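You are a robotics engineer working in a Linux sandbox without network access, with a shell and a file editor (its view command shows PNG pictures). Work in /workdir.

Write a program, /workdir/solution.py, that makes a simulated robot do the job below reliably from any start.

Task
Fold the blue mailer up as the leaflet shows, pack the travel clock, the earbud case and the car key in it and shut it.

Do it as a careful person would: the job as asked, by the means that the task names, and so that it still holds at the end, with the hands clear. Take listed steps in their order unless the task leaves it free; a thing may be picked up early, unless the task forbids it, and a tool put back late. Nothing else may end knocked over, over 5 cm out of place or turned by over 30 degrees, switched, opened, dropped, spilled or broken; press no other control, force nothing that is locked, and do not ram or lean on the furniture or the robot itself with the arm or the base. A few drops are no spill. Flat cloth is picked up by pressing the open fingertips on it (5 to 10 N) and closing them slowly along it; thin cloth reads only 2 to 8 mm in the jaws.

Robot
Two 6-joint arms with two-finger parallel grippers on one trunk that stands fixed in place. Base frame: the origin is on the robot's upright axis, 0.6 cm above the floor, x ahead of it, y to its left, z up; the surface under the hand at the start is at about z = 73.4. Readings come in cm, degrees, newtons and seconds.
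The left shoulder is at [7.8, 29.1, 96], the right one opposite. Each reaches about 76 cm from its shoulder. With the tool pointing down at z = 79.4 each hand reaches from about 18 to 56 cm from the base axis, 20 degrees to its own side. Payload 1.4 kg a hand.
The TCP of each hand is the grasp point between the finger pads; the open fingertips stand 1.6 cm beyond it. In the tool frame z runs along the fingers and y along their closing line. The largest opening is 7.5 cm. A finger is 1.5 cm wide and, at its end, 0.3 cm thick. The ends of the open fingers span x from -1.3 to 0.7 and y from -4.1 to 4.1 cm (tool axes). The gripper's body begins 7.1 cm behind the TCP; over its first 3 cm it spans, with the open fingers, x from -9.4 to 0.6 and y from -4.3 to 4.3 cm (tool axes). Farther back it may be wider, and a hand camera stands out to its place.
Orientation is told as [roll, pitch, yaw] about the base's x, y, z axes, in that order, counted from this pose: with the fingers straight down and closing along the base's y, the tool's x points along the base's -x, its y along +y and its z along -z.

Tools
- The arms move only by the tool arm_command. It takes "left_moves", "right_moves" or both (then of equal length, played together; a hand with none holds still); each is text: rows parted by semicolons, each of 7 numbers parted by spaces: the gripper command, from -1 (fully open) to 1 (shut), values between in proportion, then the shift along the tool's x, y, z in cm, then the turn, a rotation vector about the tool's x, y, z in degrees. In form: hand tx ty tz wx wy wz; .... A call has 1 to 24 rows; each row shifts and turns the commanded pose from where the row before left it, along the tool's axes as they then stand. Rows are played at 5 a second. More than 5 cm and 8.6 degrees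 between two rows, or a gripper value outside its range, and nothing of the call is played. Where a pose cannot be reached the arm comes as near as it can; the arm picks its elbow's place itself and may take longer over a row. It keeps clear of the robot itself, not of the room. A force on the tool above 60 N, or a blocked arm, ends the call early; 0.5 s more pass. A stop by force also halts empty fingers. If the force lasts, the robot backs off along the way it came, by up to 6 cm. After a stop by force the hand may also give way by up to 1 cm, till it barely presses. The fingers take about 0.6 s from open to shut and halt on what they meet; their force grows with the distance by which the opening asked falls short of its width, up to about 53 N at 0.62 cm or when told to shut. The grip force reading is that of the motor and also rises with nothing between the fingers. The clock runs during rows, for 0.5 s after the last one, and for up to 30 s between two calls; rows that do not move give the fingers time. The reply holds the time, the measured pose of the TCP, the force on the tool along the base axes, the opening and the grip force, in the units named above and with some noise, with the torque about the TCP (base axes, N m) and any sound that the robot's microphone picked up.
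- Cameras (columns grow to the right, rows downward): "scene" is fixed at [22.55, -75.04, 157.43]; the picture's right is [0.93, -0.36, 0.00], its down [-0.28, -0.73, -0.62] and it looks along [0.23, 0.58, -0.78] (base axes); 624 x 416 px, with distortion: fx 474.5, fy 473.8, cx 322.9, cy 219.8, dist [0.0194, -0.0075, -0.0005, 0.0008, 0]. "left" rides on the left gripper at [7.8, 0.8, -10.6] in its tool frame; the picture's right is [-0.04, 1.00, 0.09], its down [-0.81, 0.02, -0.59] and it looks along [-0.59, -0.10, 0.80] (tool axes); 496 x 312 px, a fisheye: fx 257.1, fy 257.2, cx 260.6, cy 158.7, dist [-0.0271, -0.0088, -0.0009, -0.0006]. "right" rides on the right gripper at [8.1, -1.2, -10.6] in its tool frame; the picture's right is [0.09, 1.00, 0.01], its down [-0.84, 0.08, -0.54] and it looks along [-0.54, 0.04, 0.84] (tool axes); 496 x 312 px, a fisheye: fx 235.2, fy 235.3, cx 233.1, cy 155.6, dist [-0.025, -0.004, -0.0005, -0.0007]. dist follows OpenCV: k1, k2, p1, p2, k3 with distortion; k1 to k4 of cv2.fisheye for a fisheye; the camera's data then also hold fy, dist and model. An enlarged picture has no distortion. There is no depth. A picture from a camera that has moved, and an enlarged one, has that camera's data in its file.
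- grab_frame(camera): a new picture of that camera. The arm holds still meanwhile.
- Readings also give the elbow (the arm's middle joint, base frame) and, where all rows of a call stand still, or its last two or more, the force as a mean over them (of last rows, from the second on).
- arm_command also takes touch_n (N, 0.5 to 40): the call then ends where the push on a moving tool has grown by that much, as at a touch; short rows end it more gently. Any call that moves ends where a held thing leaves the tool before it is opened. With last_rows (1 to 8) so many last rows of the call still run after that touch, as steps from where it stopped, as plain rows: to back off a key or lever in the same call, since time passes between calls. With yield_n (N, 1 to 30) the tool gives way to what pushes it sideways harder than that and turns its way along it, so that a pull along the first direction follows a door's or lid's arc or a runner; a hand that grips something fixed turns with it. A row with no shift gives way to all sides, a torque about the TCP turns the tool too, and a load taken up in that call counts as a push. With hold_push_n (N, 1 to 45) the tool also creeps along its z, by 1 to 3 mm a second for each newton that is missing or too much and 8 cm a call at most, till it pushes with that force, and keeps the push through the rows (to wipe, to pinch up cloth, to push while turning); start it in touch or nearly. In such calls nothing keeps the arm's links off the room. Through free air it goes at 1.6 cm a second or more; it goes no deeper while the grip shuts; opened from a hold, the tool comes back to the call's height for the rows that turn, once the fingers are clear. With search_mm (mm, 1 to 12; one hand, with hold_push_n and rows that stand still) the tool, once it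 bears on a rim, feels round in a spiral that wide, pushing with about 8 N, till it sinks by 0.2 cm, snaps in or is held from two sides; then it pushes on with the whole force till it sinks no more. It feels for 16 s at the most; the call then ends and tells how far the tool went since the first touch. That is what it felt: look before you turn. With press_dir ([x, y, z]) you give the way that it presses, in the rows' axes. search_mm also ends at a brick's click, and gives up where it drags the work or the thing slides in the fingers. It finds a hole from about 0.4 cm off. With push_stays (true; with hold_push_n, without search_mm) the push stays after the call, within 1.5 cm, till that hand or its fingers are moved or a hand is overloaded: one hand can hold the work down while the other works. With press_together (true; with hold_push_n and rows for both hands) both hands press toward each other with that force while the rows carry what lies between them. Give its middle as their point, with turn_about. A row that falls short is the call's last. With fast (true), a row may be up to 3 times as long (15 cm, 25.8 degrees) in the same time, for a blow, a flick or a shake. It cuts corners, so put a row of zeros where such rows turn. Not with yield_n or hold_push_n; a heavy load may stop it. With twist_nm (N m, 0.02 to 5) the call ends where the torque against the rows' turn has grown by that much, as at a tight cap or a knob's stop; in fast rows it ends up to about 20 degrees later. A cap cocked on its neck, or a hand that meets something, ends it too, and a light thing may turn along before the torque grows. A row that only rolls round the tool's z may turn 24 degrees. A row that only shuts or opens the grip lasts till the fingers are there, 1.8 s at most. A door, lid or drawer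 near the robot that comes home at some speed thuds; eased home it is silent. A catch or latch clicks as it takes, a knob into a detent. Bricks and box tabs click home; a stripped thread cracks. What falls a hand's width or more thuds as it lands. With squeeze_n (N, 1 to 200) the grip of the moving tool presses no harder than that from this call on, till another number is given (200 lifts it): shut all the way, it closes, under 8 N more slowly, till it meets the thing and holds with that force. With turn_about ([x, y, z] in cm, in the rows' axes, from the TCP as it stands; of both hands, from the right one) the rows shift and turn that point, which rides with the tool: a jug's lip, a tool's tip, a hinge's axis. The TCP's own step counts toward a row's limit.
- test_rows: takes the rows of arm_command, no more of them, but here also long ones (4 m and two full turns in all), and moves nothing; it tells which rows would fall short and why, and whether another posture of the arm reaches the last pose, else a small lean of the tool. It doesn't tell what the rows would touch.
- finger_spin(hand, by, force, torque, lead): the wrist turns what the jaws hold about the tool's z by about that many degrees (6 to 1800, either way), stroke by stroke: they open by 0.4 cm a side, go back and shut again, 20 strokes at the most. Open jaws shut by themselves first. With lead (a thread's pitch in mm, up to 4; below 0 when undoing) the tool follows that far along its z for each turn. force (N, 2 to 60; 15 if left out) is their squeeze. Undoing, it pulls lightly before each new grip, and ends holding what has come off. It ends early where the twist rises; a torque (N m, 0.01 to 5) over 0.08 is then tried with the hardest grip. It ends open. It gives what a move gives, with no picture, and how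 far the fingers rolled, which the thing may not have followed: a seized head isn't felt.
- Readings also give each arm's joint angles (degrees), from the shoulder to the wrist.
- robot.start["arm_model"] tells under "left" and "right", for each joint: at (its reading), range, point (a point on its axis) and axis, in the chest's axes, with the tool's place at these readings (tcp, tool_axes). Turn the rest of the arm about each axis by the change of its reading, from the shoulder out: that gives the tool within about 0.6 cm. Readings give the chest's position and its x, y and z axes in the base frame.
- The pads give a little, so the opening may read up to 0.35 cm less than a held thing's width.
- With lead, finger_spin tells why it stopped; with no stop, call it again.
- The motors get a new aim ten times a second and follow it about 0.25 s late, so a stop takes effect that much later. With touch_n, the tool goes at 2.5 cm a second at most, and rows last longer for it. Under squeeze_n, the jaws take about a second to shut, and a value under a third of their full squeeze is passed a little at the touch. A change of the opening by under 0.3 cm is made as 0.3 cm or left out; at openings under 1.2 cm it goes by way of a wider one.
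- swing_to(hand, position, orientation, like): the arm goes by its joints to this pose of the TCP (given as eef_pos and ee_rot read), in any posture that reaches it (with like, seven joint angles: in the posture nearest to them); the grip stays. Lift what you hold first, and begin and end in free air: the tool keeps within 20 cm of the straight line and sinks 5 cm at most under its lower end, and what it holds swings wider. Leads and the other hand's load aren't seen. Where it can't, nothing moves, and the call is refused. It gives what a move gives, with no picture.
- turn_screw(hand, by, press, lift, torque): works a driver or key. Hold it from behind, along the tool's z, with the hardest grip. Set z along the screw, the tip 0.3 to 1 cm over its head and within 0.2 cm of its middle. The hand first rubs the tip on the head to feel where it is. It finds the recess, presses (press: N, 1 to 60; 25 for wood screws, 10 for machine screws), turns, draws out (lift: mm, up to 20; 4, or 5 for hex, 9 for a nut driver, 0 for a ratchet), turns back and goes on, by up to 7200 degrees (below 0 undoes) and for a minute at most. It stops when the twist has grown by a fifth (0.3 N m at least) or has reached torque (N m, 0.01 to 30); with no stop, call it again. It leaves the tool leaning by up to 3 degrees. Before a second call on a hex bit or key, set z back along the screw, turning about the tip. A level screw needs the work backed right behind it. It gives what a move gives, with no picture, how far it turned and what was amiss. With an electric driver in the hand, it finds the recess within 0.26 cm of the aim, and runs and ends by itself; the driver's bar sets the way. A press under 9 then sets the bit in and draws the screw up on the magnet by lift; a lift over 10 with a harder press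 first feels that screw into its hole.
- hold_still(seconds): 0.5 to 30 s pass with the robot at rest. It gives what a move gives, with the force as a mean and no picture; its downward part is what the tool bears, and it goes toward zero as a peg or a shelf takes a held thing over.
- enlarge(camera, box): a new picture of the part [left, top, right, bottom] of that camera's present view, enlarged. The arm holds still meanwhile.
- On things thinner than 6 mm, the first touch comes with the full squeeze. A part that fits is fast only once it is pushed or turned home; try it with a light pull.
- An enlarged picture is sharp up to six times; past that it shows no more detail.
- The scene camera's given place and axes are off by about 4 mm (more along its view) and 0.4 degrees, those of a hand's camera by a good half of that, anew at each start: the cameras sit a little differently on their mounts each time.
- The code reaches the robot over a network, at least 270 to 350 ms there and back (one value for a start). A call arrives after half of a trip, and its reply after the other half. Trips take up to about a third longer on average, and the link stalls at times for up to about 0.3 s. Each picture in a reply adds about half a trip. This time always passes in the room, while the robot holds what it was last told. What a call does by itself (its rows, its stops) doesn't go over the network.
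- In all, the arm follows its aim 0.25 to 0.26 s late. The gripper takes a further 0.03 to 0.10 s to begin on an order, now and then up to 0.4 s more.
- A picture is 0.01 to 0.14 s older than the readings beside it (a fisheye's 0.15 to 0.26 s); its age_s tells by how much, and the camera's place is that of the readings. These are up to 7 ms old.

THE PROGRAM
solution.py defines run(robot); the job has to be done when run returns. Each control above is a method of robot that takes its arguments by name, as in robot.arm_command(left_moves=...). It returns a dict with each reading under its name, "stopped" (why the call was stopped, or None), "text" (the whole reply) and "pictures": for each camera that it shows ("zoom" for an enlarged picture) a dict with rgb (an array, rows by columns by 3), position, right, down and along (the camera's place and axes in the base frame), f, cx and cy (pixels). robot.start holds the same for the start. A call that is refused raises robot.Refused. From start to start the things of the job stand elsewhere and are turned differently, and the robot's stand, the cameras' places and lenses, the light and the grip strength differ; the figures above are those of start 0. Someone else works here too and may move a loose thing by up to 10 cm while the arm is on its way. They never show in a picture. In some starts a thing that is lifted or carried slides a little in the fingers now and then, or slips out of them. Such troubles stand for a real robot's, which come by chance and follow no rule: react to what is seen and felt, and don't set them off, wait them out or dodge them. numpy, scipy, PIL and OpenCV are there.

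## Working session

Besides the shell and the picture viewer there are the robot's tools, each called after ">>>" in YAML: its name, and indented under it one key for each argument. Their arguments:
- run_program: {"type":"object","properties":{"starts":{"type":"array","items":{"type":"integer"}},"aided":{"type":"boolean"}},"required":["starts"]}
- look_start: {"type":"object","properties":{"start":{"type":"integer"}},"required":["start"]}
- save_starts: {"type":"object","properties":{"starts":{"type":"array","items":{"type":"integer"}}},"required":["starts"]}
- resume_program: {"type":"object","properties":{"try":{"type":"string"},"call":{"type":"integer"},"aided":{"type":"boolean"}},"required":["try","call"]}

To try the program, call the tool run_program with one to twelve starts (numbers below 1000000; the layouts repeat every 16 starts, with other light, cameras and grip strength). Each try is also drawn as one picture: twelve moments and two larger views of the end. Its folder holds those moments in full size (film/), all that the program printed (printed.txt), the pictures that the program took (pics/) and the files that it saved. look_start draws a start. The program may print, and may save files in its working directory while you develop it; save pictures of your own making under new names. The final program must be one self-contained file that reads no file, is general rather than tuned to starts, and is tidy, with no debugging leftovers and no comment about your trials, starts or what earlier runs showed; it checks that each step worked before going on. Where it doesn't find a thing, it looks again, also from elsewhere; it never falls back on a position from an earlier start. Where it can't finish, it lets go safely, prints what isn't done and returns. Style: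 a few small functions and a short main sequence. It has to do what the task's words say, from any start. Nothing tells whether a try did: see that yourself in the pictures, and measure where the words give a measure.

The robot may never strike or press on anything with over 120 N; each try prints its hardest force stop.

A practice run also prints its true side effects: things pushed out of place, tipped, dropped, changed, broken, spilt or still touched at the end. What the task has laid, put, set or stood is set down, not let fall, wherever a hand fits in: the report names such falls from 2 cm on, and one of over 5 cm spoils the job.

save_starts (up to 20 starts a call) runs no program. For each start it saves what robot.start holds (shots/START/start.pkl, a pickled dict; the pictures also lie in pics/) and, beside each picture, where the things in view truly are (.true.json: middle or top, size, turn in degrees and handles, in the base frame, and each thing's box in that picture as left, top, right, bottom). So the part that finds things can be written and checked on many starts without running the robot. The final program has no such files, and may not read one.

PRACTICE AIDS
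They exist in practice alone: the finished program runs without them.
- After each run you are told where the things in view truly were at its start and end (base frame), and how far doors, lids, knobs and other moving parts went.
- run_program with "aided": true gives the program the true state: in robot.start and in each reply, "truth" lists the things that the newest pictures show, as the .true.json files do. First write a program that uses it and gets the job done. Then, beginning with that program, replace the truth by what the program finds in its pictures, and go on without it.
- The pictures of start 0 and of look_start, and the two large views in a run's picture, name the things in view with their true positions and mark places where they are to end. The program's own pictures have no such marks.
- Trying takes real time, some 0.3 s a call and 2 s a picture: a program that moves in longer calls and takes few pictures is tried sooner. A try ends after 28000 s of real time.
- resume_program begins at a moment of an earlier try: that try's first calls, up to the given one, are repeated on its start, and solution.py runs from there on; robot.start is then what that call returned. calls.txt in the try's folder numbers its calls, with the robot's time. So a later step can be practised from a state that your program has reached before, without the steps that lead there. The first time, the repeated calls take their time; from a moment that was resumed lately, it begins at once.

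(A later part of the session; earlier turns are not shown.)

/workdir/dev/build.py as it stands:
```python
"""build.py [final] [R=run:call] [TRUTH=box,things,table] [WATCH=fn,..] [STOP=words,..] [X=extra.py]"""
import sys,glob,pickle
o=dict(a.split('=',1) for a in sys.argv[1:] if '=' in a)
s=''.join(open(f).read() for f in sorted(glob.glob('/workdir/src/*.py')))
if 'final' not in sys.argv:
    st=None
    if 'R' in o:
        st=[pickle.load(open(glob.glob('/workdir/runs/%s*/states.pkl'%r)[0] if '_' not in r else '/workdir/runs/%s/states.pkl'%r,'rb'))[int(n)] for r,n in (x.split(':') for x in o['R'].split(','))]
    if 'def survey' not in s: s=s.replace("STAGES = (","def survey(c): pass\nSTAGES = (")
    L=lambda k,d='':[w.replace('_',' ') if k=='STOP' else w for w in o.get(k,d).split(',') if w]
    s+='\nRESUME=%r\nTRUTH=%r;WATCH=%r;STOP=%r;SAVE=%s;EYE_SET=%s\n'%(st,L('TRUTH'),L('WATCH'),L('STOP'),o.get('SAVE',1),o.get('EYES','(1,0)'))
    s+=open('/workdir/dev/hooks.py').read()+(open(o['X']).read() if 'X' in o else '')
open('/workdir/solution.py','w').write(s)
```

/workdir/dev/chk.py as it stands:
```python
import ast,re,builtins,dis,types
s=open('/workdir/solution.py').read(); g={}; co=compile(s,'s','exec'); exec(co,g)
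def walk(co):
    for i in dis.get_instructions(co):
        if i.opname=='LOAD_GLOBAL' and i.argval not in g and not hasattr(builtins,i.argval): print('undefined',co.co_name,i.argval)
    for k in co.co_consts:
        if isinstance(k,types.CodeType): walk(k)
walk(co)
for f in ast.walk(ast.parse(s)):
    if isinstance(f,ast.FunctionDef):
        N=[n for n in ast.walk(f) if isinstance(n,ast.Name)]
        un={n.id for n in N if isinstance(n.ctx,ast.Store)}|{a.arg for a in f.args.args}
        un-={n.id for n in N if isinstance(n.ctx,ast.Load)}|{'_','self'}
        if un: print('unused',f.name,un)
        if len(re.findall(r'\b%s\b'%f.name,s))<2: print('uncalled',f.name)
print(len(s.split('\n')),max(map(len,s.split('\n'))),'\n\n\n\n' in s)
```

```bash
cd /workdir; ls src dev runs | tail -60; cat src/8_pack.py; cat src/9_main.py; cat /tmp/x.py
```

```text
100_start61
100_start62
100_start63
100_start64
100_start65
100_start66
100_start67
101_start64
102_start64
103_start64
104_start64
105_start64
106_start64
107_start64
108_start68
108_start69
108_start70
108_start71
108_start72
108_start73
108_start74
108_start75
108_start77
108_start80
108_start81
108_start82
109_start73
109_start82
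110_start73
111_start82
112_start82
113_start82
114_start76
114_start78
114_start79
114_start83
114_start84
114_start85
114_start86
114_start87
114_start88
114_start89
114_start90
114_start91
115_start79
116_start73
117_start73
118_start73

src:
0_head.py
1_arm.py
2_mailer.py
3_camera.py
4_fit.py
5_cell.py
6_survey.py
7_fold.py
8_pack.py
9_main.py
# ---------------------------------------------------------------- the three things

PACKING_LEAN = 27  # keeps the gripper's body off the upright lid
SLOTS = {'travel clock': -3.4, 'earbud case': 3.8, 'car key': .4}  # u at which each is set down


def grasps(c, thing, lean):
    """(ease, hand, key) for the ways to take a thing across its width, the easiest first."""
    heads = thing.yaw + np.arange(0, 360, 90 if thing.name == 'travel clock' else 180)
    options = [(hand, key([*thing.place, c.level + .6], lean * cs(head), head, 7.5))
               for hand, head in product(HANDS, heads)]
    return sorted(((c.ease(hand, k, shifted(k, 0, 0, 8), drawn_back(k, 7)), hand, k) for hand, k in options),
                  key=lambda option: -option[0])


def rake(c, thing):
    """Draw a thing toward the nearer shoulder with the fingertips."""
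    hand = HANDS[int(thing.place[1] < 0)]
    way = unit([6, 30 * SIDE[hand]] - thing.place)
    keys = [key([*(thing.place + far * way), c.level + z], lean * way, np.degrees(np.arctan2(way[1], way[0])), 2)
            for far, z, lean in ((-6, 5, 50), (-6, .7, 50), (0, .7, 35), (7, .7, 20), (5, 7, 20))]
    c.travel(hand, keys[0])
    c.go(hand, *keys[1:], step=1.5)
    c.things[thing.name] = thing._replace(place=thing.place + 9 * way)


def pick_up(c, name, choose, height):
    """Lift a thing with the hand and key that choose gives for it. It is looked at anew on the way down."""
    thing = c.things[name]
    hand, k = choose(thing)
    if c.arms.pose(HANDS[hand == 'left'])[2, 3] < c.level + 16:
        c.stand_by(HANDS[hand == 'left'])
    c.travel(hand, drawn_back(k, 7))
    if not (in_view := look_closely(c, name, hand)):
        survey(c, [name])
    if np.linalg.norm(c.things[name].place - thing.place) > 2:
        raise Stuck('the %s has moved' % name)
    if not in_view:
        c.travel(hand, drawn_back(k, 7))
    k = on(pose([*c.things[name].place, 0], [0, 0, turn_between(thing, c.things[name])]) @ pose([*-thing.place, 0]), k)
    c.go(hand, drawn_back(k, 4))
    if c.go(hand, k, step=1, touch_n=8):
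        raise Stuck('a finger met something beside the %s' % name)
    c.go(hand, opened(k, 0), wait=6, squeeze_n=22)
    check_load(c, hand, name)
    c.go(hand, shifted(opened(k, 0), 0, 0, height), step=2)
    check_load(c, hand, name)
    return hand


def check_load(c, hand, name):
    c.check_grip(hand, name, SIZES[name][0] - 1.1, SIZES[name][0] + 1)


def set_down(c, hand, k, height, slack):
    """Lower the held thing till it rests, and open the jaws by the slack."""
    name = c.held[hand]
    c.travel(hand, shifted(k, 0, 0, height))
    check_load(c, hand, name)
    c.go(hand, k, step=1, touch_n=10)
    if c.arms.pose(hand)[2, 3] > k.pose[2, 3] + 1.2:
        c.go(hand, k._replace(push=(0, 0, -6)), step=.5, wait=2)
    check_load(c, hand, name)
    loose = opened(k, min(7.5, c.arms.gap(hand) + slack))
    c.go(hand, loose, wait=3, squeeze_n=200)
    c.held[hand] = None
    c.things[name] = c.things[name]._replace(place=apply(k.pose, TIP)[:2], yaw=yaw_of(k.pose))
    c.go(hand, shifted(loose, 0, 0, height), step=2)


def fairway(c):
    """Points of the table over which the blank and the hands may sweep."""
    stations = [c.box, c.station(*SIDEWAYS)]
    boxes = [changed(c.box, s * change(*stations)) for s in np.linspace(0, 1, 12)]
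    turning = [changed(c.station(*a), s * change(c.station(*a), c.station(*b)))
               for a, b in ((SIDEWAYS, HALF_TURNED), (HALF_TURNED, FACING)) for s in np.linspace(0, 1, 6)]
    blank = np.vstack(list(FILL.values()))[::3]
    swept = [apply(M, blank) for M in boxes] + [apply(M, blank[blank[:, 1] < 12]) for M in turning]
    return cKDTree(np.vstack(swept)[:, :2])


def put_aside(c, name):
    """Move a thing to a free place from which it is easily packed."""
    swept, others, goal = fairway(c), np.array([t.place for t in c.things.values() if t.name != name]), {}
    places = np.array(list(product(range(26, 52 + int(c.ahead), 3), range(-54, 55, 3))), float)
    free = np.min([swept.query(places)[0] - 9, on_table(c, places @ [1, 1j]) - 6,
                   cKDTree(others).query(places)[0] - 10], 0)

    def choose(thing):
        options = [(min(2, ease) - lean / 50, hand, k, lean) for lean in (0, 15, -15, 30)
                   for ease, hand, k in grasps(c, thing, lean) if ease > 0]
        options = [(min(merit, elbow_room(c, name, hand, k)), hand, k, lean) for merit, hand, k, lean in options]
        best = []
        for i in np.argsort(np.linalg.norm(places - thing.place, axis=1) - 8 * np.minimum(free, 3))[:25]:
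            for merit, hand, k, lean in sorted(options, key=lambda option: -option[0])[:6]:
                head = np.degrees(np.arctan2(30 * SIDE[hand] - places[i, 1], 6 - places[i, 0]))
                down, up = [key([*places[i], c.level + .6], tilt * cs(head), head) for tilt in (lean, PACKING_LEAN)]
                ease = c.ease(hand, down, up, shifted(down, 0, 0, 8), shifted(up, 0, 0, 8))
                best.append((min(merit, ease) + min(free[i], 3) / 2 - np.linalg.norm(places[i] - thing.place) / 60,
                             hand, k, down))
        if not best:
            rake(c, thing)
            raise Stuck('the %s lay too far out to take' % name)
        _, hand, k, goal['key'] = max(best, key=lambda option: option[0])
        return hand, k
    set_down(c, pick_up(c, name, choose, 4), goal['key'], 4, 2)


def elbow_room(c, name, hand, k):
    """How far the open fingers stay from the other things, and the hand from the mailer."""
    fingers = apply(k.pose, [TIP + [0, y, 0] for y in (-4.2, 4.2)])[:, :2]
    to_things = [np.linalg.norm(fingers - t.place, axis=1).min() - 4 for t in c.things.values() if t.name != name]
    return min(*to_things, (cKDTree(c.card()).query(balls(hand, k.pose, k.gap))[0] - RADII).min())


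def lies_within(c, name, u=10.5, v=7):
    """Whether a thing lies this near to the middle of the mailer's base."""
    return (np.abs(apply(inv(c.box), [*c.things[name].place, c.level])[:2]) < [u, v]).all()


def slot(c, name, z=.95, gap=0):
    return on(c.box, key([SLOTS[name], 0, z], (0, -PACKING_LEAN), -90, gap))


def handy(c, name):
    """The best grasp for packing a thing: (merit, hand, key). The hand fits into the mailer only from the front."""
    def rated(ease, hand, k):
        if lies_within(c, name):
            return min(ease, 9 - distance(k.pose, slot(c, name).pose)[1] / 5), hand, opened(k, SIZES[name][0] + 1.8)
        return min(ease, 2 * elbow_room(c, name, hand, k) + 1), hand, k
    return max((rated(*grasp) for grasp in grasps(c, c.things[name], PACKING_LEAN)), key=lambda option: option[0])


def spread(c, hand, name):
    """Open the jaws at a thing's slot, so that they push its neighbours apart."""
    wide = SIZES[name][0] + .6
    c.travel(hand, slot(c, name, 10))
    if not c.go(hand, slot(c, name), step=1, touch_n=8):
        c.go(hand, *[slot(c, name, .9, gap) for gap in (*np.linspace(0, wide, 10), wide, wide, wide - 1)])
    c.go(hand, slot(c, name, 10, wide - 1))


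def packed(c, name):
    return lies_within(c, name) and c.count['laid', name] > 1


def pack(c, name):
    """Lay a thing in its slot. One that has fallen into the mailer is laid anew if the fingers get at it."""
    release_front(c)
    merit, hand, _ = handy(c, name)
    if lies_within(c, name):
        c.count['laid', name] += 1
        if merit < 0 or not lies_within(c, name, 4, 2.5):
            raise Stuck('the %s stays in the mailer as it fell' % name)
    elif lies_within(c, name, 16, 12):
        c.mirrored = bool(c.things[name].place[1] > 0)
        face_robot(c, np.add(FACING, [0, 9, 0]))
        return put_aside(c, name)
    elif merit < 0:
        return put_aside(c, name)
    elif name == 'car key':
        spread(c, hand, name)
    hand = pick_up(c, name, lambda thing: handy(c, name)[1:], 9)
    set_down(c, hand, slot(c, name), 10.5, .6)
    c.count['laid', name] = 2


def make_room(c):
    """Wedge the things off the side wall with the fingertips, as the lid's wing comes down there."""
    def at(u, z, gap=0):
        return key([u, .2, z], (-18, -24), -90, gap, -1)
    release_front(c)
    role = max('lr', key=lambda role: c.ease(role, at(7, 9), at(8.7, 1.1)))
    c.travel(role, at(7, 9))
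    c.go(role, at(8.1, 5), at(8.7, 3), at(8.7, 1.1), *[at(8.6, 1.1, 1.3)] * 5, at(8.1, 3, 1.3), at(7, 9, 1.3), step=.7)
    c.count['room', c.mirrored] += 1


# ---------------------------------------------------------------- the lid

UPRIGHT = 88  # the back wall's angle between the locked side walls


def lid_angle(c, far):
    """The lid's angle that, with the back wall upright, puts a point this far up the lid where it is seen."""
    return c.angle('lid') + (c.angle('back') - UPRIGHT) * (1 + 6.3 / far)


def fold_wing(c):
    """Sweep the wing round against the lid and squeeze it there, so that it springs back to a right angle."""
    def upright(lid):
        return fold('lid', {'back': UPRIGHT, 'lid': lid}) @ inv(fold('back', {'back': 90}))

    def at(angle, lid=0, off=0, away=0):
        point = spot('wing+', [90, 0, angle], 12.7, 18 + angle / 70, -.25 - off) + [away, 0, 0]
        gap = max(0, np.interp(angle, [100, 160], [7.6, 6.3]) - point[1])
        return on(upright(lid), key(point, (60, 0), 180, gap, -1))

    def squeeze(gap, away=0):
        return on(upright(0), key([5.8 + .84 * away, 5.75 + .3 * gap, 14.5 + .54 * away], (57, 0), 180, gap))
    hold_front(c, 10)
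    start, lid = max(0, c.angle('wing+') - 10), lid_angle(c, 6)
    pushed = np.interp(start, [10, 35], [3, lid + 2])  # a push on a flat wing sets the lid upright
    c.travel('r', at(start, lid, 2.5, 5))
    c.go('r', at(start, lid, 2.5), wait=1)
    c.go('r', *[at(a, np.interp(a, [90, 140], [pushed, 0])) for a in np.linspace(start, 155, 15)])
    c.go('r', squeeze(0), wait=4, squeeze_n=200)
    c.go('r', *[squeeze(3)] * 3, squeeze(3, 7))
    c.count['sweep', c.mirrored] += 1
    c.expect({'wing+': 93, 'lid': -2})


def bend_on_lid(c, name, hold, most, rest, lateness):
    """Take a panel of the lid between the jaws, bend it while the lid is leant back, and let go where it rests.
    A lid that hangs too low for the wrist is first lifted with the open jaws."""
    def at(angle, lid, gap=0, away=0, low=0):
        T = fold(name, {'back': UPRIGHT, 'lid': lid + low, name: angle}) @ inv(fold('back', {'back': 90}))
        k = on(T, shifted(opened(hold, gap), away, 0, 0))
        return on(about(apply(k.pose, TIP), [-low, 0, 0]), k)
    start, seen, shares = c.angle(name), lid_angle(c, apply(hold.pose, TIP)[2] - 6.6), np.linspace(0, 1, 12)
    lid = min(seen, 65 - start)
    c.travel('r', at(start, lid, 4, 6, seen - lid))
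    c.go('r', *[at(start, lid, 4, 0, low) for low in np.arange(seen - lid, -1, -6)], at(start, lid),
         wait=3, squeeze_n=200)
    c.check_grip('r', name.strip('+'))
    c.go('r', *[at(start + (most - start) * s, lid - (30 + lid) * s ** lateness) for s in shares], wait=1)
    c.go('r', *[at(most + (rest - most) * s, 21 * s * s - 30) for s in np.linspace(0, 1, 6)],
         *[at(rest, -9, 3)] * 3, at(rest, -9, 3, 7))
    c.held[c.hand('r')] = None
    c.expect({name: rest - 5, 'lid': -9})


def free_wing(c):
    """Lead the wing over the end of the side wall, on which its lower edge can catch."""
    hold_front(c, 10)
    c.count['sweep', c.mirrored] = 0
    bend_on_lid(c, 'wing+', key([11.8, 5.9, 13], (60, 0), 0), most=100, rest=50, lateness=.2)


def backing(off=0, away=0):
    return key([.3 - away, 6.7 + off, 2.8 + .3 * away], (-58, 5))


def back_up(c):
    """The left hand sets its fingertips behind the back wall, so that the box cannot be pushed away."""
    release_front(c)
    c.travel('l', backing(2.5, 8))
    c.go('l', backing(2), backing(), wait=1)


def bend_flap(c):
    bend_on_lid(c, 'flap', key([5.3, 5.9, 20.6], (60, 0), 180), most=112, rest=57, lateness=2)


def crease_flap(c):
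    hold_front(c, 10)
    bend_flap(c)


def reopen(c):
    """Raise a lid whose flap has missed the box, and crease the flap anew."""
    back_up(c)
    bend_flap(c)
    c.go('l', backing(2.5), backing(2.5, 8))


def shut(c):
    """While the left hand backs the box, one finger of the right tucks the flap in and the other lowers the lid."""
    def astride(lid, flap, off=0):
        point = spot('flap', [90, lid, flap], 0, np.interp(lid, [10, 42], [26.6, 28.1]), -.35 - off)
        point[2] = max(point[2], 7.2)
        span = spot('lid', [90, lid], 0, 20.1, -.2) - point
        roll = min(np.interp(lid, [0, 60], [-10, 8]), -np.degrees(np.arctan2(span[2], span[1])))
        k = key(point, (np.interp(lid, [0, 50], [45, 25]), 0), 0, min(7.4, np.linalg.norm(span)), 1)
        return on(about(point, [-roll, 0, 0]), k)
    back_up(c)
    c.count['shut'] += 1
    lid, flap, tucked, home = c.angle('lid'), c.angle('flap'), 106 + 4 * c.count['shut'], astride(91, 50)
    if lid < 70:
        c.travel('r', astride(lid, flap, 2.5))
        c.go('r', *[astride(*angles) for angles in np.linspace((lid, flap), (42, flap + 10), 8)])
        c.follow('r', *[astride(42, tucked + (flap + 10 - tucked) * s * s) for s in np.linspace(1, 0, 7)])
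        c.follow('l', backing(), backing())
        c.follow('r', *[astride(a, np.interp(a, [62, 70, 78, 91], [tucked, 106, 75, 50]))
                        for a in (*range(46, 80, 4), 85)])
    else:
        c.travel('r', shifted(home, 0, 0, 7))
    c.go('r', home, home._replace(push=(0, 0, -5)), step=1, wait=1)
    c.arms.relax()
    c.go('r', home, shifted(home, 0, 0, 1), shifted(home, 0, 0, 6))
    c.go('l', backing(2.5), backing(2.5, 8))
    c.expect({'lid': 90, 'flap': 90})


# ---------------------------------------------------------------- the job

Step = namedtuple('Step', 'what done do')


def work(c, *steps, tries=5):
    """Again and again do the first of the steps that the cameras do not show as done."""
    counts = dict.fromkeys(steps, 0)
    while step := next((s for s in steps if not s.done()), None):
        counts[step] += 1
        if counts[step] > tries:
            raise Stuck('could not ' + step.what)
        try:
            step.do(c)
        except Stuck as why:
            print('To %s: %s' % (step.what, why))
            withdraw(c, keep=('mailer', 'base'))
        c.look()


def withdraw(c, keep=()):
    """Let go of all but what is to be kept, and draw the hands away from the work."""
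    c.arms.relax()
    for hand in map(c.hand, 'rl'):
        if c.held[hand] not in keep and (c.held[hand] or c.arms.pose(hand)[2, 3] < c.level + 21):
            with suppress(Stuck):
                c.let_go(hand)


def bent(c, least, *names):
    """A test of whether the named hinges are bent by more than this in all."""
    return lambda: sum(map(c.angle, names)) > least


def facing(c):
    return Step('turn the mailer to the robot', lambda: at_station(c, FACING), face_robot)


def lay_ready(c):
    c.mirrored = bool(abs(yaw_of(c.box)) > 90)
    for name in SLOTS:
        work(c, Step('move the %s out of the way' % name, lambda: fairway(c).query(c.things[name].place)[0] > 7,
                     partial(put_aside, name=name)), tries=8)
    work(c, Step('slide the blank into reach', lambda: at_station(c, LAID, 2.5, 6), shove), tries=12)


def raise_walls(c):
    work(c, Step('lift the front wall', bent(c, 15, 'front'), prise_front))
    work(c, Step("lift the lid's flap", bent(c, 15, 'back', 'lid', 'flap'), prise_flap),
         Step('raise the back wall', bent(c, 36, 'back'), raise_back),
         Step('crease the back wall', lambda: c.angle('back') > 75 and 'base' not in c.held.values(), crease_back))
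    work(c, Step('raise the front wall', bent(c, 42, 'front'), raise_front), facing(c))


def ear_steps(c):
    return [Step('fold the %s ear' % wall, bent(c, 65, wall + ' ear+'), partial(fold_ear, wall=wall))
            for wall in ('back', 'front')]


def fold_ears(c):
    for c.mirrored in (c.mirrored, not c.mirrored):
        work(c, facing(c), *ear_steps(c))


def lock_sides(c):
    rolled = bent(c, 255, 'outer+', 'top+', 'inner+')
    for c.mirrored in (c.mirrored, not c.mirrored):
        work(c, facing(c), Step('lift the side flap', bent(c, 11, 'outer+', 'top+', 'inner+'), prise_side),
             Step('raise the side wall', lambda: 2 * c.angle('outer+') + c.angle('inner+') > 42, raise_side),
             Step('lock the side wall', lambda: c.count['tabs', c.mirrored] > 1 and rolled(), lock_side))


def pack_things(c):
    steps = [Step('pack the ' + name, partial(packed, c, name), partial(pack, name=name)) for name in SLOTS]
    work(c, facing(c), *steps, tries=10)
    for c.mirrored in (c.mirrored, not c.mirrored):
        work(c, facing(c), Step('make room by the side wall', lambda: c.count['room', c.mirrored], make_room))


def close_lid(c):
    free = Step("free the lid's wing", lambda: c.angle('wing+') > 50 or not c.count['sweep', c.mirrored], free_wing)
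    for c.mirrored in (c.mirrored, not c.mirrored):
        work(c, facing(c), free, Step("fold the lid's wing", bent(c, 80, 'wing+'), fold_wing))
    work(c, Step("crease the lid's flap", bent(c, 35, 'flap'), crease_flap))
    work(c, Step('raise the lid again', lambda: not 25 < c.angle('lid') < 70, reopen),
         Step('shut the lid', bent(c, 178, 'back', 'lid'), shut))


STAGES = (('find the mailer', calibrate),
          ('find the three things', survey),
          ('lay the blank ready', lay_ready),
          ('raise the front and back walls', raise_walls),
          ('fold the ears in', fold_ears),
          ('lock the side walls', lock_sides),
          ('pack the three things', pack_things),
          ('shut the lid', close_lid))


def run(robot):
    c = Cell(robot)
    for index, (_, stage) in enumerate(STAGES):
        try:
            stage(c)
        except (Stuck, robot.Refused) as why:
            print('Stopped: %s. Not done: %s.' % (why, '; '.join(what for what, _ in STAGES[index:])))
            return withdraw(c)
    print('The mailer is folded, packed and shut.')

def main(c):
    work(c, Step('raise the lid again', lambda: not 25 < c.angle('lid') < 70, reopen),
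         Step('shut the lid', bent(c, 178, 'back', 'lid'), shut), tries=2)
    print('done')
```

>>> resume_program:
  try: "118_start73"
  call: 840
  aided: true

```text
start 73: the program ran to its end; ended at 1639 s after 59 calls; force stops 0; side effects: none; picture: runs/119_start73/film.png
truly, at the start (base frame, cm): blue mailer middle [45.7, -8.9, 74.5], turned -32.0 degrees; travel clock middle [33.7, 18.9, 75.3], turned 125.0 degrees; blue mailer inside top [45.9, -8.6, 74.7], turned -32.0 degrees; earbud case middle [45.5, 25.3, 75.5], turned 83.0 degrees; car key middle [28.8, -40.8, 75.2], turned -50.0 degrees; blue mailer left inner wall middle [28.9, 1.7, 74.5], turned to 0.0 degrees (shut 90.0, open 0.0); blue mailer left back ear middle [40.2, 5.1, 74.5], turned to 0.0 degrees (shut 90.0, open 0.0); blue mailer left wall top middle [31.8, -0.1, 74.5], turned to 0.0 degrees (shut 90.0, open 0.0); blue mailer left lid wing middle [46.0, 12.2, 74.5], turned to 0.0 degrees (shut 90.0, open 0.0); blue mailer left outer wall middle [34.7, -2.0, 74.5], turned to -0.0 degrees (shut 90.0, open 0.0); blue mailer left front ear middle [30.7, -10.0, 74.5], turned to -0.0 degrees (shut 90.0, open 0.0); blue mailer front wall middle [40.9, -16.5, 74.5], turned to 0.0 degrees (shut 90.0, open 0.0); blue mailer back wall middle [50.6, -1.2, 74.5], turned to -0.0 degrees (shut 90.0, open 0.0); blue mailer lid middle [55.3, 6.3, 74.5], turned to -0.0 degrees (shut 90.0, open 0.0); blue mailer tuck flap middle [59.8, 13.5, 74.5], turned to -0.0 degrees (shut 90.0, open 0.0); blue mailer right front ear middle [51.2, -22.9, 74.5], turned to -0.0 degrees (shut 90.0, open 0.0)
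truly, at the end (base frame, cm): blue mailer middle [41.4, 0.3, 74.5], turned -88.0 degrees; blue mailer left wall top middle [41.1, 9.8, 80.9], turned to 83.1 degrees (shut 90.0, open 0.0); blue mailer right wall top middle [41.7, -9.2, 80.9], turned to 81.8 degrees (shut 90.0, open 0.0); blue mailer left outer wall middle [41.1, 10.1, 77.7], turned to 89.6 degrees (shut 90.0, open 0.0); blue mailer left inner wall middle [41.1, 9.4, 77.8], turned to 96.2 degrees (shut 90.0, open 0.0); blue mailer right outer wall middle [41.7, -9.6, 77.7], turned to 89.6 degrees (shut 90.0, open 0.0); blue mailer right lid wing middle [41.7, -8.2, 78.3], turned to 94.2 degrees (shut 90.0, open 0.0); blue mailer right inner wall middle [41.7, -8.9, 77.8], turned to 97.4 degrees (shut 90.0, open 0.0); blue mailer front wall middle [35.5, 0.1, 77.7], turned to 89.2 degrees (shut 90.0, open 0.0); blue mailer lid middle [41.4, 0.3, 80.6], turned to 91.1 degrees (shut 90.0, open 0.0); blue mailer tuck flap middle [35.8, 0.1, 77.6], turned to 88.5 degrees (shut 90.0, open 0.0); blue mailer back wall middle [47.2, 0.5, 77.7], turned to 91.2 degrees (shut 90.0, open 0.0)
truly, parts that move: blue mailer left inner wall turns from 90 (shut) to 0 (open) degrees: 0 at the start, 0 to 96.4 on the way, 96.2 at the end; blue mailer left back ear turns from 90 (shut) to 0 (open) degrees: 0 at the start, 0 to 89.5 on the way, 89.5 at the end; blue mailer left wall top turns from 90 (shut) to 0 (open) degrees: 0 at the start, 0 to 83.1 on the way, 83.1 at the end; blue mailer left lid wing turns from 90 (shut) to 0 (open) degrees: 0 at the start, 0 to 94.9 on the way, 94.7 at the end; blue mailer left outer wall turns from 90 (shut) to 0 (open) degrees: -0 at the start, -0 to 89.6 on the way, 89.6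 at the end; blue mailer left front ear turns from 90 (shut) to 0 (open) degrees: -0 at the start, -0 to -0 on the way, -0 at the end; blue mailer front wall turns from 90 (shut) to 0 (open) degrees: 0 at the start, 0 to 90.7 on the way, 89.2 at the end; blue mailer back wall turns from 90 (shut) to 0 (open) degrees: -0 at the start, -0 to 91.2 on the way, 91.2 at the end
done
```

```bash
cd /workdir; ls runs/119*; cat runs/119*/log.txt | cut -c1-260 | tail -40; cat runs/119*/printed.txt | tail
```

```text
calls.txt
detail.txt
film
film.png
log.txt
pics
printed.txt
solution.py
states.pkl
raise lid again   #860 (40.7 0.2 -87) flap=54 lid=-5 ERR w-=104(95)
shut lid   #899 (40.7 0.2 -87) flap=88 lid=91 ERR w-=102(95) ERR w+=102(94)
done
done
```

```bash
cd /workdir/dev; python3 build.py final && python3 chk.py; cd ..; cp solution.py solution_final_v4.py; cp -r src src_bak_16; wc solution.py; diff solution_final_v3.py solution.py | head -150
```

```text
uncalled run
1845 120 False
 1844 11853 88565 solution.py
1657,1664c1657,1667
<     """Take a panel of the lid between the jaws, bend it while the lid is leant back, and let go where it rests."""
<     def at(angle, lid, gap=0, away=0):
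<         T = fold(name, {'back': UPRIGHT, 'lid': lid, name: angle}) @ inv(fold('back', {'back': 90}))
<         return on(T, shifted(opened(hold, gap), away, 0, 0))
<     hold_front(c, 10)
<     start, lid, shares = c.angle(name), lid_angle(c, apply(hold.pose, TIP)[2] - 6.6), np.linspace(0, 1, 12)
<     c.travel('r', at(start, lid, 4, 6))
<     c.go('r', at(start, lid, 4), at(start, lid), wait=3, squeeze_n=200)
---
>     """Take a panel of the lid between the jaws, bend it while the lid is leant back, and let go where it rests.
>     A lid that hangs too low for the wrist is first lifted with the open jaws."""
>     def at(angle, lid, gap=0, away=0, low=0):
>         T = fold(name, {'back': UPRIGHT, 'lid': lid + low, name: angle}) @ inv(fold('back', {'back': 90}))
>         k = on(T, shifted(opened(hold, gap), away, 0, 0))
>         return on(about(apply(k.pose, TIP), [-low, 0, 0]), k)
>     start, seen, shares = c.angle(name), lid_angle(c, apply(hold.pose, TIP)[2] - 6.6), np.linspace(0, 1, 12)
>     lid = min(seen, 65 - start)
>     c.travel('r', at(start, lid, 4, 6, seen - lid))
>     c.go('r', *[at(start, lid, 4, 0, low) for low in np.arange(seen - lid, -1, -6)], at(start, lid),
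>          wait=3, squeeze_n=200)
1674a1678
>     hold_front(c, 10)
1679c1683,1694
< def crease_flap(c):
---
> def backing(off=0, away=0):
>     return key([.3 - away, 6.7 + off, 2.8 + .3 * away], (-58, 5))
> 
> 
> def back_up(c):
>     """The left hand sets its fingertips behind the back wall, so that the box cannot be pushed away."""
>     release_front(c)
>     c.travel('l', backing(2.5, 8))
>     c.go('l', backing(2), backing(), wait=1)
> 
> 
> def bend_flap(c):
1682a1698,1709
> def crease_flap(c):
>     hold_front(c, 10)
>     bend_flap(c)
> 
> 
> def reopen(c):
>     """Raise a lid whose flap has missed the box, and crease the flap anew."""
>     back_up(c)
>     bend_flap(c)
>     c.go('l', backing(2.5), backing(2.5, 8))
> 
> 
1685,1687d1711
<     def backing(off=0, away=0):
<         return key([.3 - away, 6.7 + off, 2.8 + .3 * away], (-58, 5))
< 
1689c1713
<         point = spot('flap', [90, lid, flap], 0, 28.1, -.35 - off)
---
>         point = spot('flap', [90, lid, flap], 0, np.interp(lid, [10, 42], [26.6, 28.1]), -.35 - off)
1695c1719
<     release_front(c)
---
>     back_up(c)
1698,1699d1721
<     c.travel('l', backing(2.5, 8))
<     c.go('l', backing(2), backing(), wait=1)
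1799c1821,1822
<     work(c, Step("crease the lid's flap", lambda: c.angle('flap') > (35 if c.angle('lid') < 40 else 75), crease_flap),
---
>     work(c, Step("crease the lid's flap", bent(c, 35, 'flap'), crease_flap))
>     work(c, Step('raise the lid again', lambda: not 25 < c.angle('lid') < 70, reopen),
```

View /workdir/runs/119_start73/film.png

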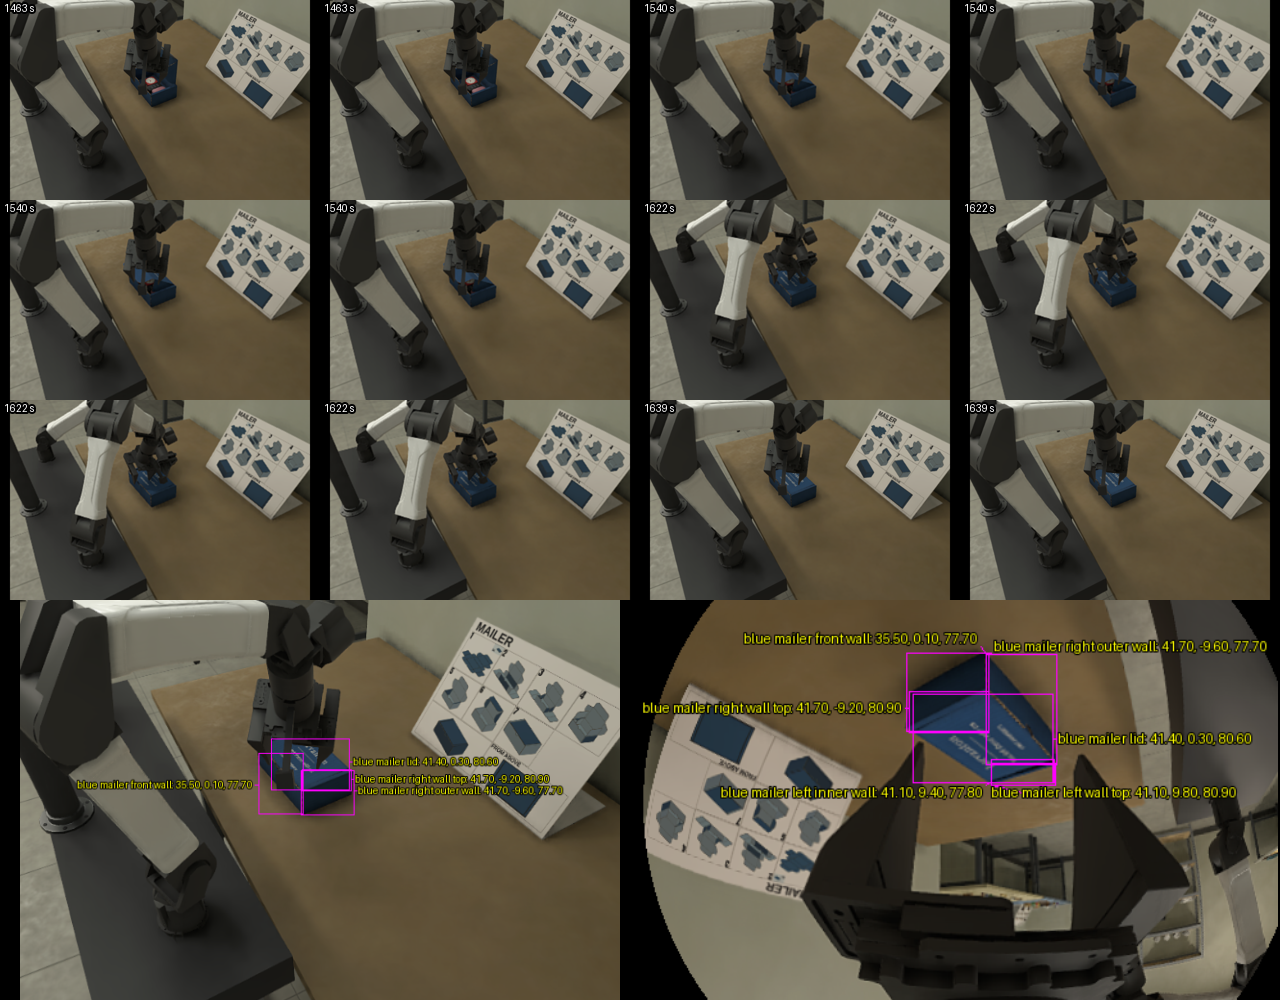

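>>> run_program:
  starts: [92,93,94,95,96,97,98,99,212,213,215,217]

```text
start 92: the program ran to its end; ended at 1432 s after 780 calls; force stops 0; side effects: none; picture: runs/120_start92/film.png
truly, at the start (base frame, cm): blue mailer middle [32.7, -16.3, 73.8], turned -70.0 degrees; travel clock middle [51.1, 13.7, 74.6], turned 74.0 degrees; blue mailer inside top [33.1, -16.1, 74.0], turned -70.0 degrees; earbud case middle [36.9, 17.1, 74.7], turned 121.0 degrees; car key middle [32.8, -40.7, 74.5], turned 161.0 degrees; blue mailer right wall top middle [38.5, -31.7, 73.8], turned to 0.0 degrees (shut 90.0, open 0.0); blue mailer right outer wall middle [37.3, -28.4, 73.8], turned to -0.0 degrees (shut 90.0, open 0.0); blue mailer right inner wall middle [39.7, -34.9, 73.8], turned to 0.0 degrees (shut 90.0, open 0.0); blue mailer right front ear middle [28.6, -30.7, 73.8], turned to -0.0 degrees (shut 90.0, open 0.0); blue mailer right back ear middle [45.3, -24.5, 73.8], turned to 0.0 degrees (shut 90.0, open 0.0); blue mailer left wall top middle [27.0, -0.8, 73.8], turned to 0.0 degrees (shut 90.0, open 0.0); blue mailer left inner wall middle [25.8, 2.4, 73.8], turned to 0.0 degrees (shut 90.0, open 0.0); blue mailer left outer wall middle [28.2, -4.1, 73.8], turned to -0.0 degrees (shut 90.0, open 0.0); blue mailer left front ear middle [20.2, -8.0, 73.8], turned to -0.0 degrees (shut 90.0, open 0.0); blue mailer left back ear middle [36.9, -1.8, 73.8], turned to 0.0 degrees (shut 90.0, open 0.0); blue mailer front wall middle [24.3, -19.4, 73.8], turned to 0.0 degrees (shut 90.0, open 0.0)
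truly, at the end (base frame, cm): blue mailer middle [40.0, -0.3, 73.8], turned -89.0 degrees; blue mailer right wall top middle [40.2, -9.8, 80.2], turned to 81.9 degrees (shut 90.0, open 0.0); blue mailer left wall top middle [39.8, 9.2, 80.2], turned to 82.6 degrees (shut 90.0, open 0.0); blue mailer right outer wall middle [40.2, -10.2, 77.0], turned to 89.6 degrees (shut 90.0, open 0.0); blue mailer right inner wall middle [40.2, -9.5, 77.1], turned to 97.4 degrees (shut 90.0, open 0.0); blue mailer left outer wall middle [39.8, 9.5, 77.0], turned to 89.6 degrees (shut 90.0, open 0.0); blue mailer left lid wing middle [39.9, 8.3, 77.6], turned to 92.2 degrees (shut 90.0, open 0.0); blue mailer left inner wall middle [39.8, 8.8, 77.1], turned to 96.7 degrees (shut 90.0, open 0.0); blue mailer lid middle [40.0, -0.3, 79.9], turned to 91.1 degrees (shut 90.0, open 0.0); blue mailer front wall middle [34.0, -0.4, 77.0], turned to 89.2 degrees (shut 90.0, open 0.0); blue mailer tuck flap middle [34.3, -0.4, 76.9], turned to 88.5 degrees (shut 90.0, open 0.0); blue mailer back wall middle [45.8, -0.2, 77.0], turned to 91.2 degrees (shut 90.0, open 0.0)
truly, parts that move: blue mailer right wall top turns from 90 (shut) to 0 (open) degrees: 0 at the start, -0.2 to 99.6 on the way, 81.9 at the end; blue mailer right outer wall turns from 90 (shut) to 0 (open) degrees: -0 at the start, -0 to 90.4 on the way, 89.6 at the end; blue mailer right inner wall turns from 90 (shut) to 0 (open) degrees: 0 at the start, -0.5 to 109.5 on the way, 97.4 at the end; blue mailer right front ear turns from 90 (shut) to 0 (open) degrees: -0 at the start, -0 to 163.7 on the way, 89.5 at the end; blue mailer right back ear turns from 90 (shut) to 0 (open) degrees: 0 at the start, -78.8 to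 166.4 on the way, 89.5 at the end; blue mailer left wall top turns from 90 (shut) to 0 (open) degrees: 0 at the start, 0 to 99.4 on the way, 82.6 at the end; blue mailer left inner wall turns from 90 (shut) to 0 (open) degrees: 0 at the start, 0 to 101.2 on the way, 96.7 at the end; blue mailer left outer wall turns from 90 (shut) to 0 (open) degrees: -0 at the start, -0 to 90.4 on the way, 89.6 at the end
The mailer is folded, packed and shut.

start 93: the program ran to its end; ended at 1552 s after 834 calls; force stops 0; side effects: none; picture: runs/120_start93/film.png
truly, at the start (base frame, cm): blue mailer middle [40.8, 1.5, 75.0], turned -86.0 degrees; travel clock middle [44.5, -29.0, 75.7], turned -151.0 degrees; blue mailer inside top [41.2, 1.6, 75.1], turned -86.0 degrees; earbud case middle [36.4, 42.0, 75.8], turned 107.0 degrees; car key middle [43.4, 33.3, 75.7], turned -76.0 degrees; blue mailer right front ear middle [32.6, -11.1, 75.0], turned to -0.0 degrees (shut 90.0, open 0.0); blue mailer front wall middle [31.8, 1.0, 75.0], turned to 0.0 degrees (shut 90.0, open 0.0); blue mailer left inner wall middle [39.5, 21.4, 75.0], turned to 0.0 degrees (shut 90.0, open 0.0); blue mailer left wall top middle [39.8, 18.0, 75.0], turned to 0.0 degrees (shut 90.0, open 0.0); blue mailer left front ear middle [31.1, 13.1, 75.0], turned to -0.0 degrees (shut 90.0, open 0.0); blue mailer left outer wall middle [40.0, 14.5, 75.0], turned to -0.0 degrees (shut 90.0, open 0.0); blue mailer right outer wall middle [41.6, -11.4, 75.0], turned to -0.0 degrees (shut 90.0, open 0.0); blue mailer right wall top middle [41.8, -14.9, 75.0], turned to 0.0 degrees (shut 90.0, open 0.0); blue mailer right inner wall middle [42.0, -18.3, 75.0], turned to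 0.0 degrees (shut 90.0, open 0.0); blue mailer left back ear middle [48.9, 14.2, 75.0], turned to 0.0 degrees (shut 90.0, open 0.0); blue mailer right back ear middle [50.5, -10.0, 75.0], turned to 0.0 degrees (shut 90.0, open 0.0)
truly, at the end (base frame, cm): blue mailer middle [41.1, 0.4, 75.0], turned -89.0 degrees; blue mailer right wall top middle [41.3, -9.1, 81.3], turned to 78.9 degrees (shut 90.0, open 0.0); blue mailer left wall top middle [40.9, 9.9, 81.3], turned to 81.9 degrees (shut 90.0, open 0.0); blue mailer right outer wall middle [41.3, -9.4, 78.1], turned to 89.7 degrees (shut 90.0, open 0.0); blue mailer right inner wall middle [41.3, -8.7, 78.3], turned to 100.3 degrees (shut 90.0, open 0.0); blue mailer left outer wall middle [40.9, 10.3, 78.1], turned to 89.6 degrees (shut 90.0, open 0.0); blue mailer left lid wing middle [40.9, 9.0, 78.7], turned to 92.7 degrees (shut 90.0, open 0.0); blue mailer left inner wall middle [40.9, 9.6, 78.3], turned to 97.4 degrees (shut 90.0, open 0.0); blue mailer lid middle [41.1, 0.4, 81.0], turned to 91.1 degrees (shut 90.0, open 0.0); blue mailer front wall middle [35.2, 0.3, 78.1], turned to 89.2 degrees (shut 90.0, open 0.0); blue mailer tuck flap middle [35.5, 0.3, 78.0], turned to 88.5 degrees (shut 90.0, open 0.0); blue mailer back wall middle [46.9, 0.6, 78.1], turned to 91.2 degrees (shut 90.0, open 0.0)
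truly, parts that move: blue mailer right front ear turns from 90 (shut) to 0 (open) degrees: -0 at the start, -0 to 164.5 on the way, 89.5 at the end; blue mailer front wall turns from 90 (shut) to 0 (open) degrees: 0 at the start, 0 to 91.2 on the way, 89.2 at the end; blue mailer left inner wall turns from 90 (shut) to 0 (open) degrees: 0 at the start, 0 to 109.5 on the way, 97.4 at the end; blue mailer left wall top turns from 90 (shut) to 0 (open) degrees: 0 at the start, -1.8 to 97.2 on the way, 81.9 at the end; blue mailer left front ear turns from 90 (shut) to 0 (open) degrees: -0 at the start, -0 to 167.5 on the way, 89.5 at the end; blue mailer left outer wall turns from 90 (shut) to 0 (open) degrees: -0 at the start, -0 to 90.4 on the way, 89.6 at the end; blue mailer right outer wall turns from 90 (shut) to 0 (open) degrees: -0 at the start, -0 to 90.4 on the way, 89.7 at the end; blue mailer right wall top turns from 90 (shut) to 0 (open) degrees: 0 at the start, -2.6 to 82.1 on the way, 78.9 at the end
The mailer is folded, packed and shut.

start 94: the program ran to its end; ended at 1581 s after 821 calls; force stops 0; side effects: none; picture: runs/120_start94/film.png
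truly, at the start (base frame, cm): blue mailer middle [45.1, -18.6, 73.7], turned 5.0 degrees; travel clock middle [40.4, 19.6, 74.4], turned 134.0 degrees; blue mailer inside top [45.0, -18.2, 73.8], turned 5.0 degrees; earbud case middle [31.4, 6.6, 74.5], turned 115.0 degrees; car key middle [58.4, -41.1, 74.4], turned -160.0 degrees; blue mailer left lid wing middle [32.6, -1.5, 73.7], turned to 0.0 degrees (shut 90.0, open 0.0); blue mailer left back ear middle [32.2, -10.7, 73.7], turned to 0.0 degrees (shut 90.0, open 0.0); blue mailer tuck flap middle [42.9, 7.8, 73.7], turned to -0.0 degrees (shut 90.0, open 0.0); blue mailer lid middle [43.6, -0.7, 73.7], turned to -0.0 degrees (shut 90.0, open 0.0); blue mailer left wall top middle [28.6, -19.9, 73.7], turned to -0.0 degrees (shut 90.0, open 0.0); blue mailer left inner wall middle [25.2, -20.2, 73.7], turned to -0.0 degrees (shut 90.0, open 0.0); blue mailer left outer wall middle [32.1, -19.6, 73.7], turned to -0.0 degrees (shut 90.0, open 0.0); blue mailer back wall middle [44.3, -9.5, 73.7], turned to -0.0 degrees (shut 90.0, open 0.0); blue mailer left front ear middle [33.7, -28.4, 73.7], turned to -0.0 degrees (shut 90.0, open 0.0); blue mailer front wall middle [45.8, -27.5, 73.7], turned to 0.0 degrees (shut 90.0, open 0.0); blue mailer right lid wing middle [54.6, 0.3, 73.7], turned to 0.0 degrees (shut 90.0, open 0.0)
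truly, at the end (base frame, cm): blue mailer middle [46.1, -14.0, 73.7], turned 7.0 degrees; travel clock middle [39.3, -11.5, 74.7], turned 97.0 degrees; blue mailer inside top [46.0, -13.6, 73.8], turned 7.0 degrees; earbud case middle [50.0, -10.9, 74.8], turned -173.0 degrees; car key middle [45.5, -12.1, 74.7], turned 7.0 degrees; blue mailer left lid wing middle [37.4, -14.4, 83.3], turned to 91.7 degrees (shut 90.0, open 0.0); blue mailer tuck flap middle [46.5, -17.6, 89.8], turned to 42.5 degrees (shut 90.0, open 0.0); blue mailer left wall top middle [36.6, -15.2, 80.1], turned to 81.1 degrees (shut 90.0, open 0.0); blue mailer lid middle [45.8, -11.5, 84.6], turned to 36.8 degrees (shut 90.0, open 0.0); blue mailer left front ear middle [37.0, -18.4, 76.7], turned to 89.5 degrees (shut 90.0, open 0.0); blue mailer left outer wall middle [36.3, -15.2, 76.9], turned to 89.6 degrees (shut 90.0, open 0.0); blue mailer left inner wall middle [37.0, -15.1, 77.0], turned to 98.2 degrees (shut 90.0, open 0.0); blue mailer front wall middle [46.8, -19.8, 76.8], turned to 90.6 degrees (shut 90.0, open 0.0); blue mailer back wall middle [45.4, -8.1, 76.9], turned to 89.6 degrees (shut 90.0, open 0.0); blue mailer right lid wing middle [54.6, -12.4, 83.3], turned to 92.4 degrees (shut 90.0, open 0.0); blue mailer right wall top middle [55.5, -12.9, 80.1], turned to 80.6 degrees (shut 90.0, open 0.0)
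truly, parts that move: blue mailer left lid wing turns from 90 (shut) to 0 (open) degrees: 0 at the start, 0 to 172 on the way, 91.7 at the end; blue mailer left back ear turns from 90 (shut) to 0 (open) degrees: 0 at the start, -78.9 to 164.2 on the way, 89.5 at the end; blue mailer tuck flap turns from 90 (shut) to 0 (open) degrees: -0 at the start, -38.9 to 98.5 on the way, 42.5 at the end; blue mailer lid turns from 90 (shut) to 0 (open) degrees: -0 at the start, -34 to 86.9 on the way, 36.8 at the end; blue mailer left wall top turns from 90 (shut) to 0 (open) degrees: -0 at the start, -1.5 to 98.8 on the way, 81.1 at the end; blue mailer left inner wall turns from 90 (shut) to 0 (open) degrees: -0 at the start, -0 to 99.6 on the way, 98.2 at the end; blue mailer left outer wall turns from 90 (shut) to 0 (open) degrees: -0 at the start, -0 to 90.4 on the way, 89.6 at the end; blue mailer back wall turns from 90 (shut) to 0 (open) degrees: -0 at the start, -0.1 to 161.8 on the way, 89.6 at the end
To raise the lid again: a pose is out of reach
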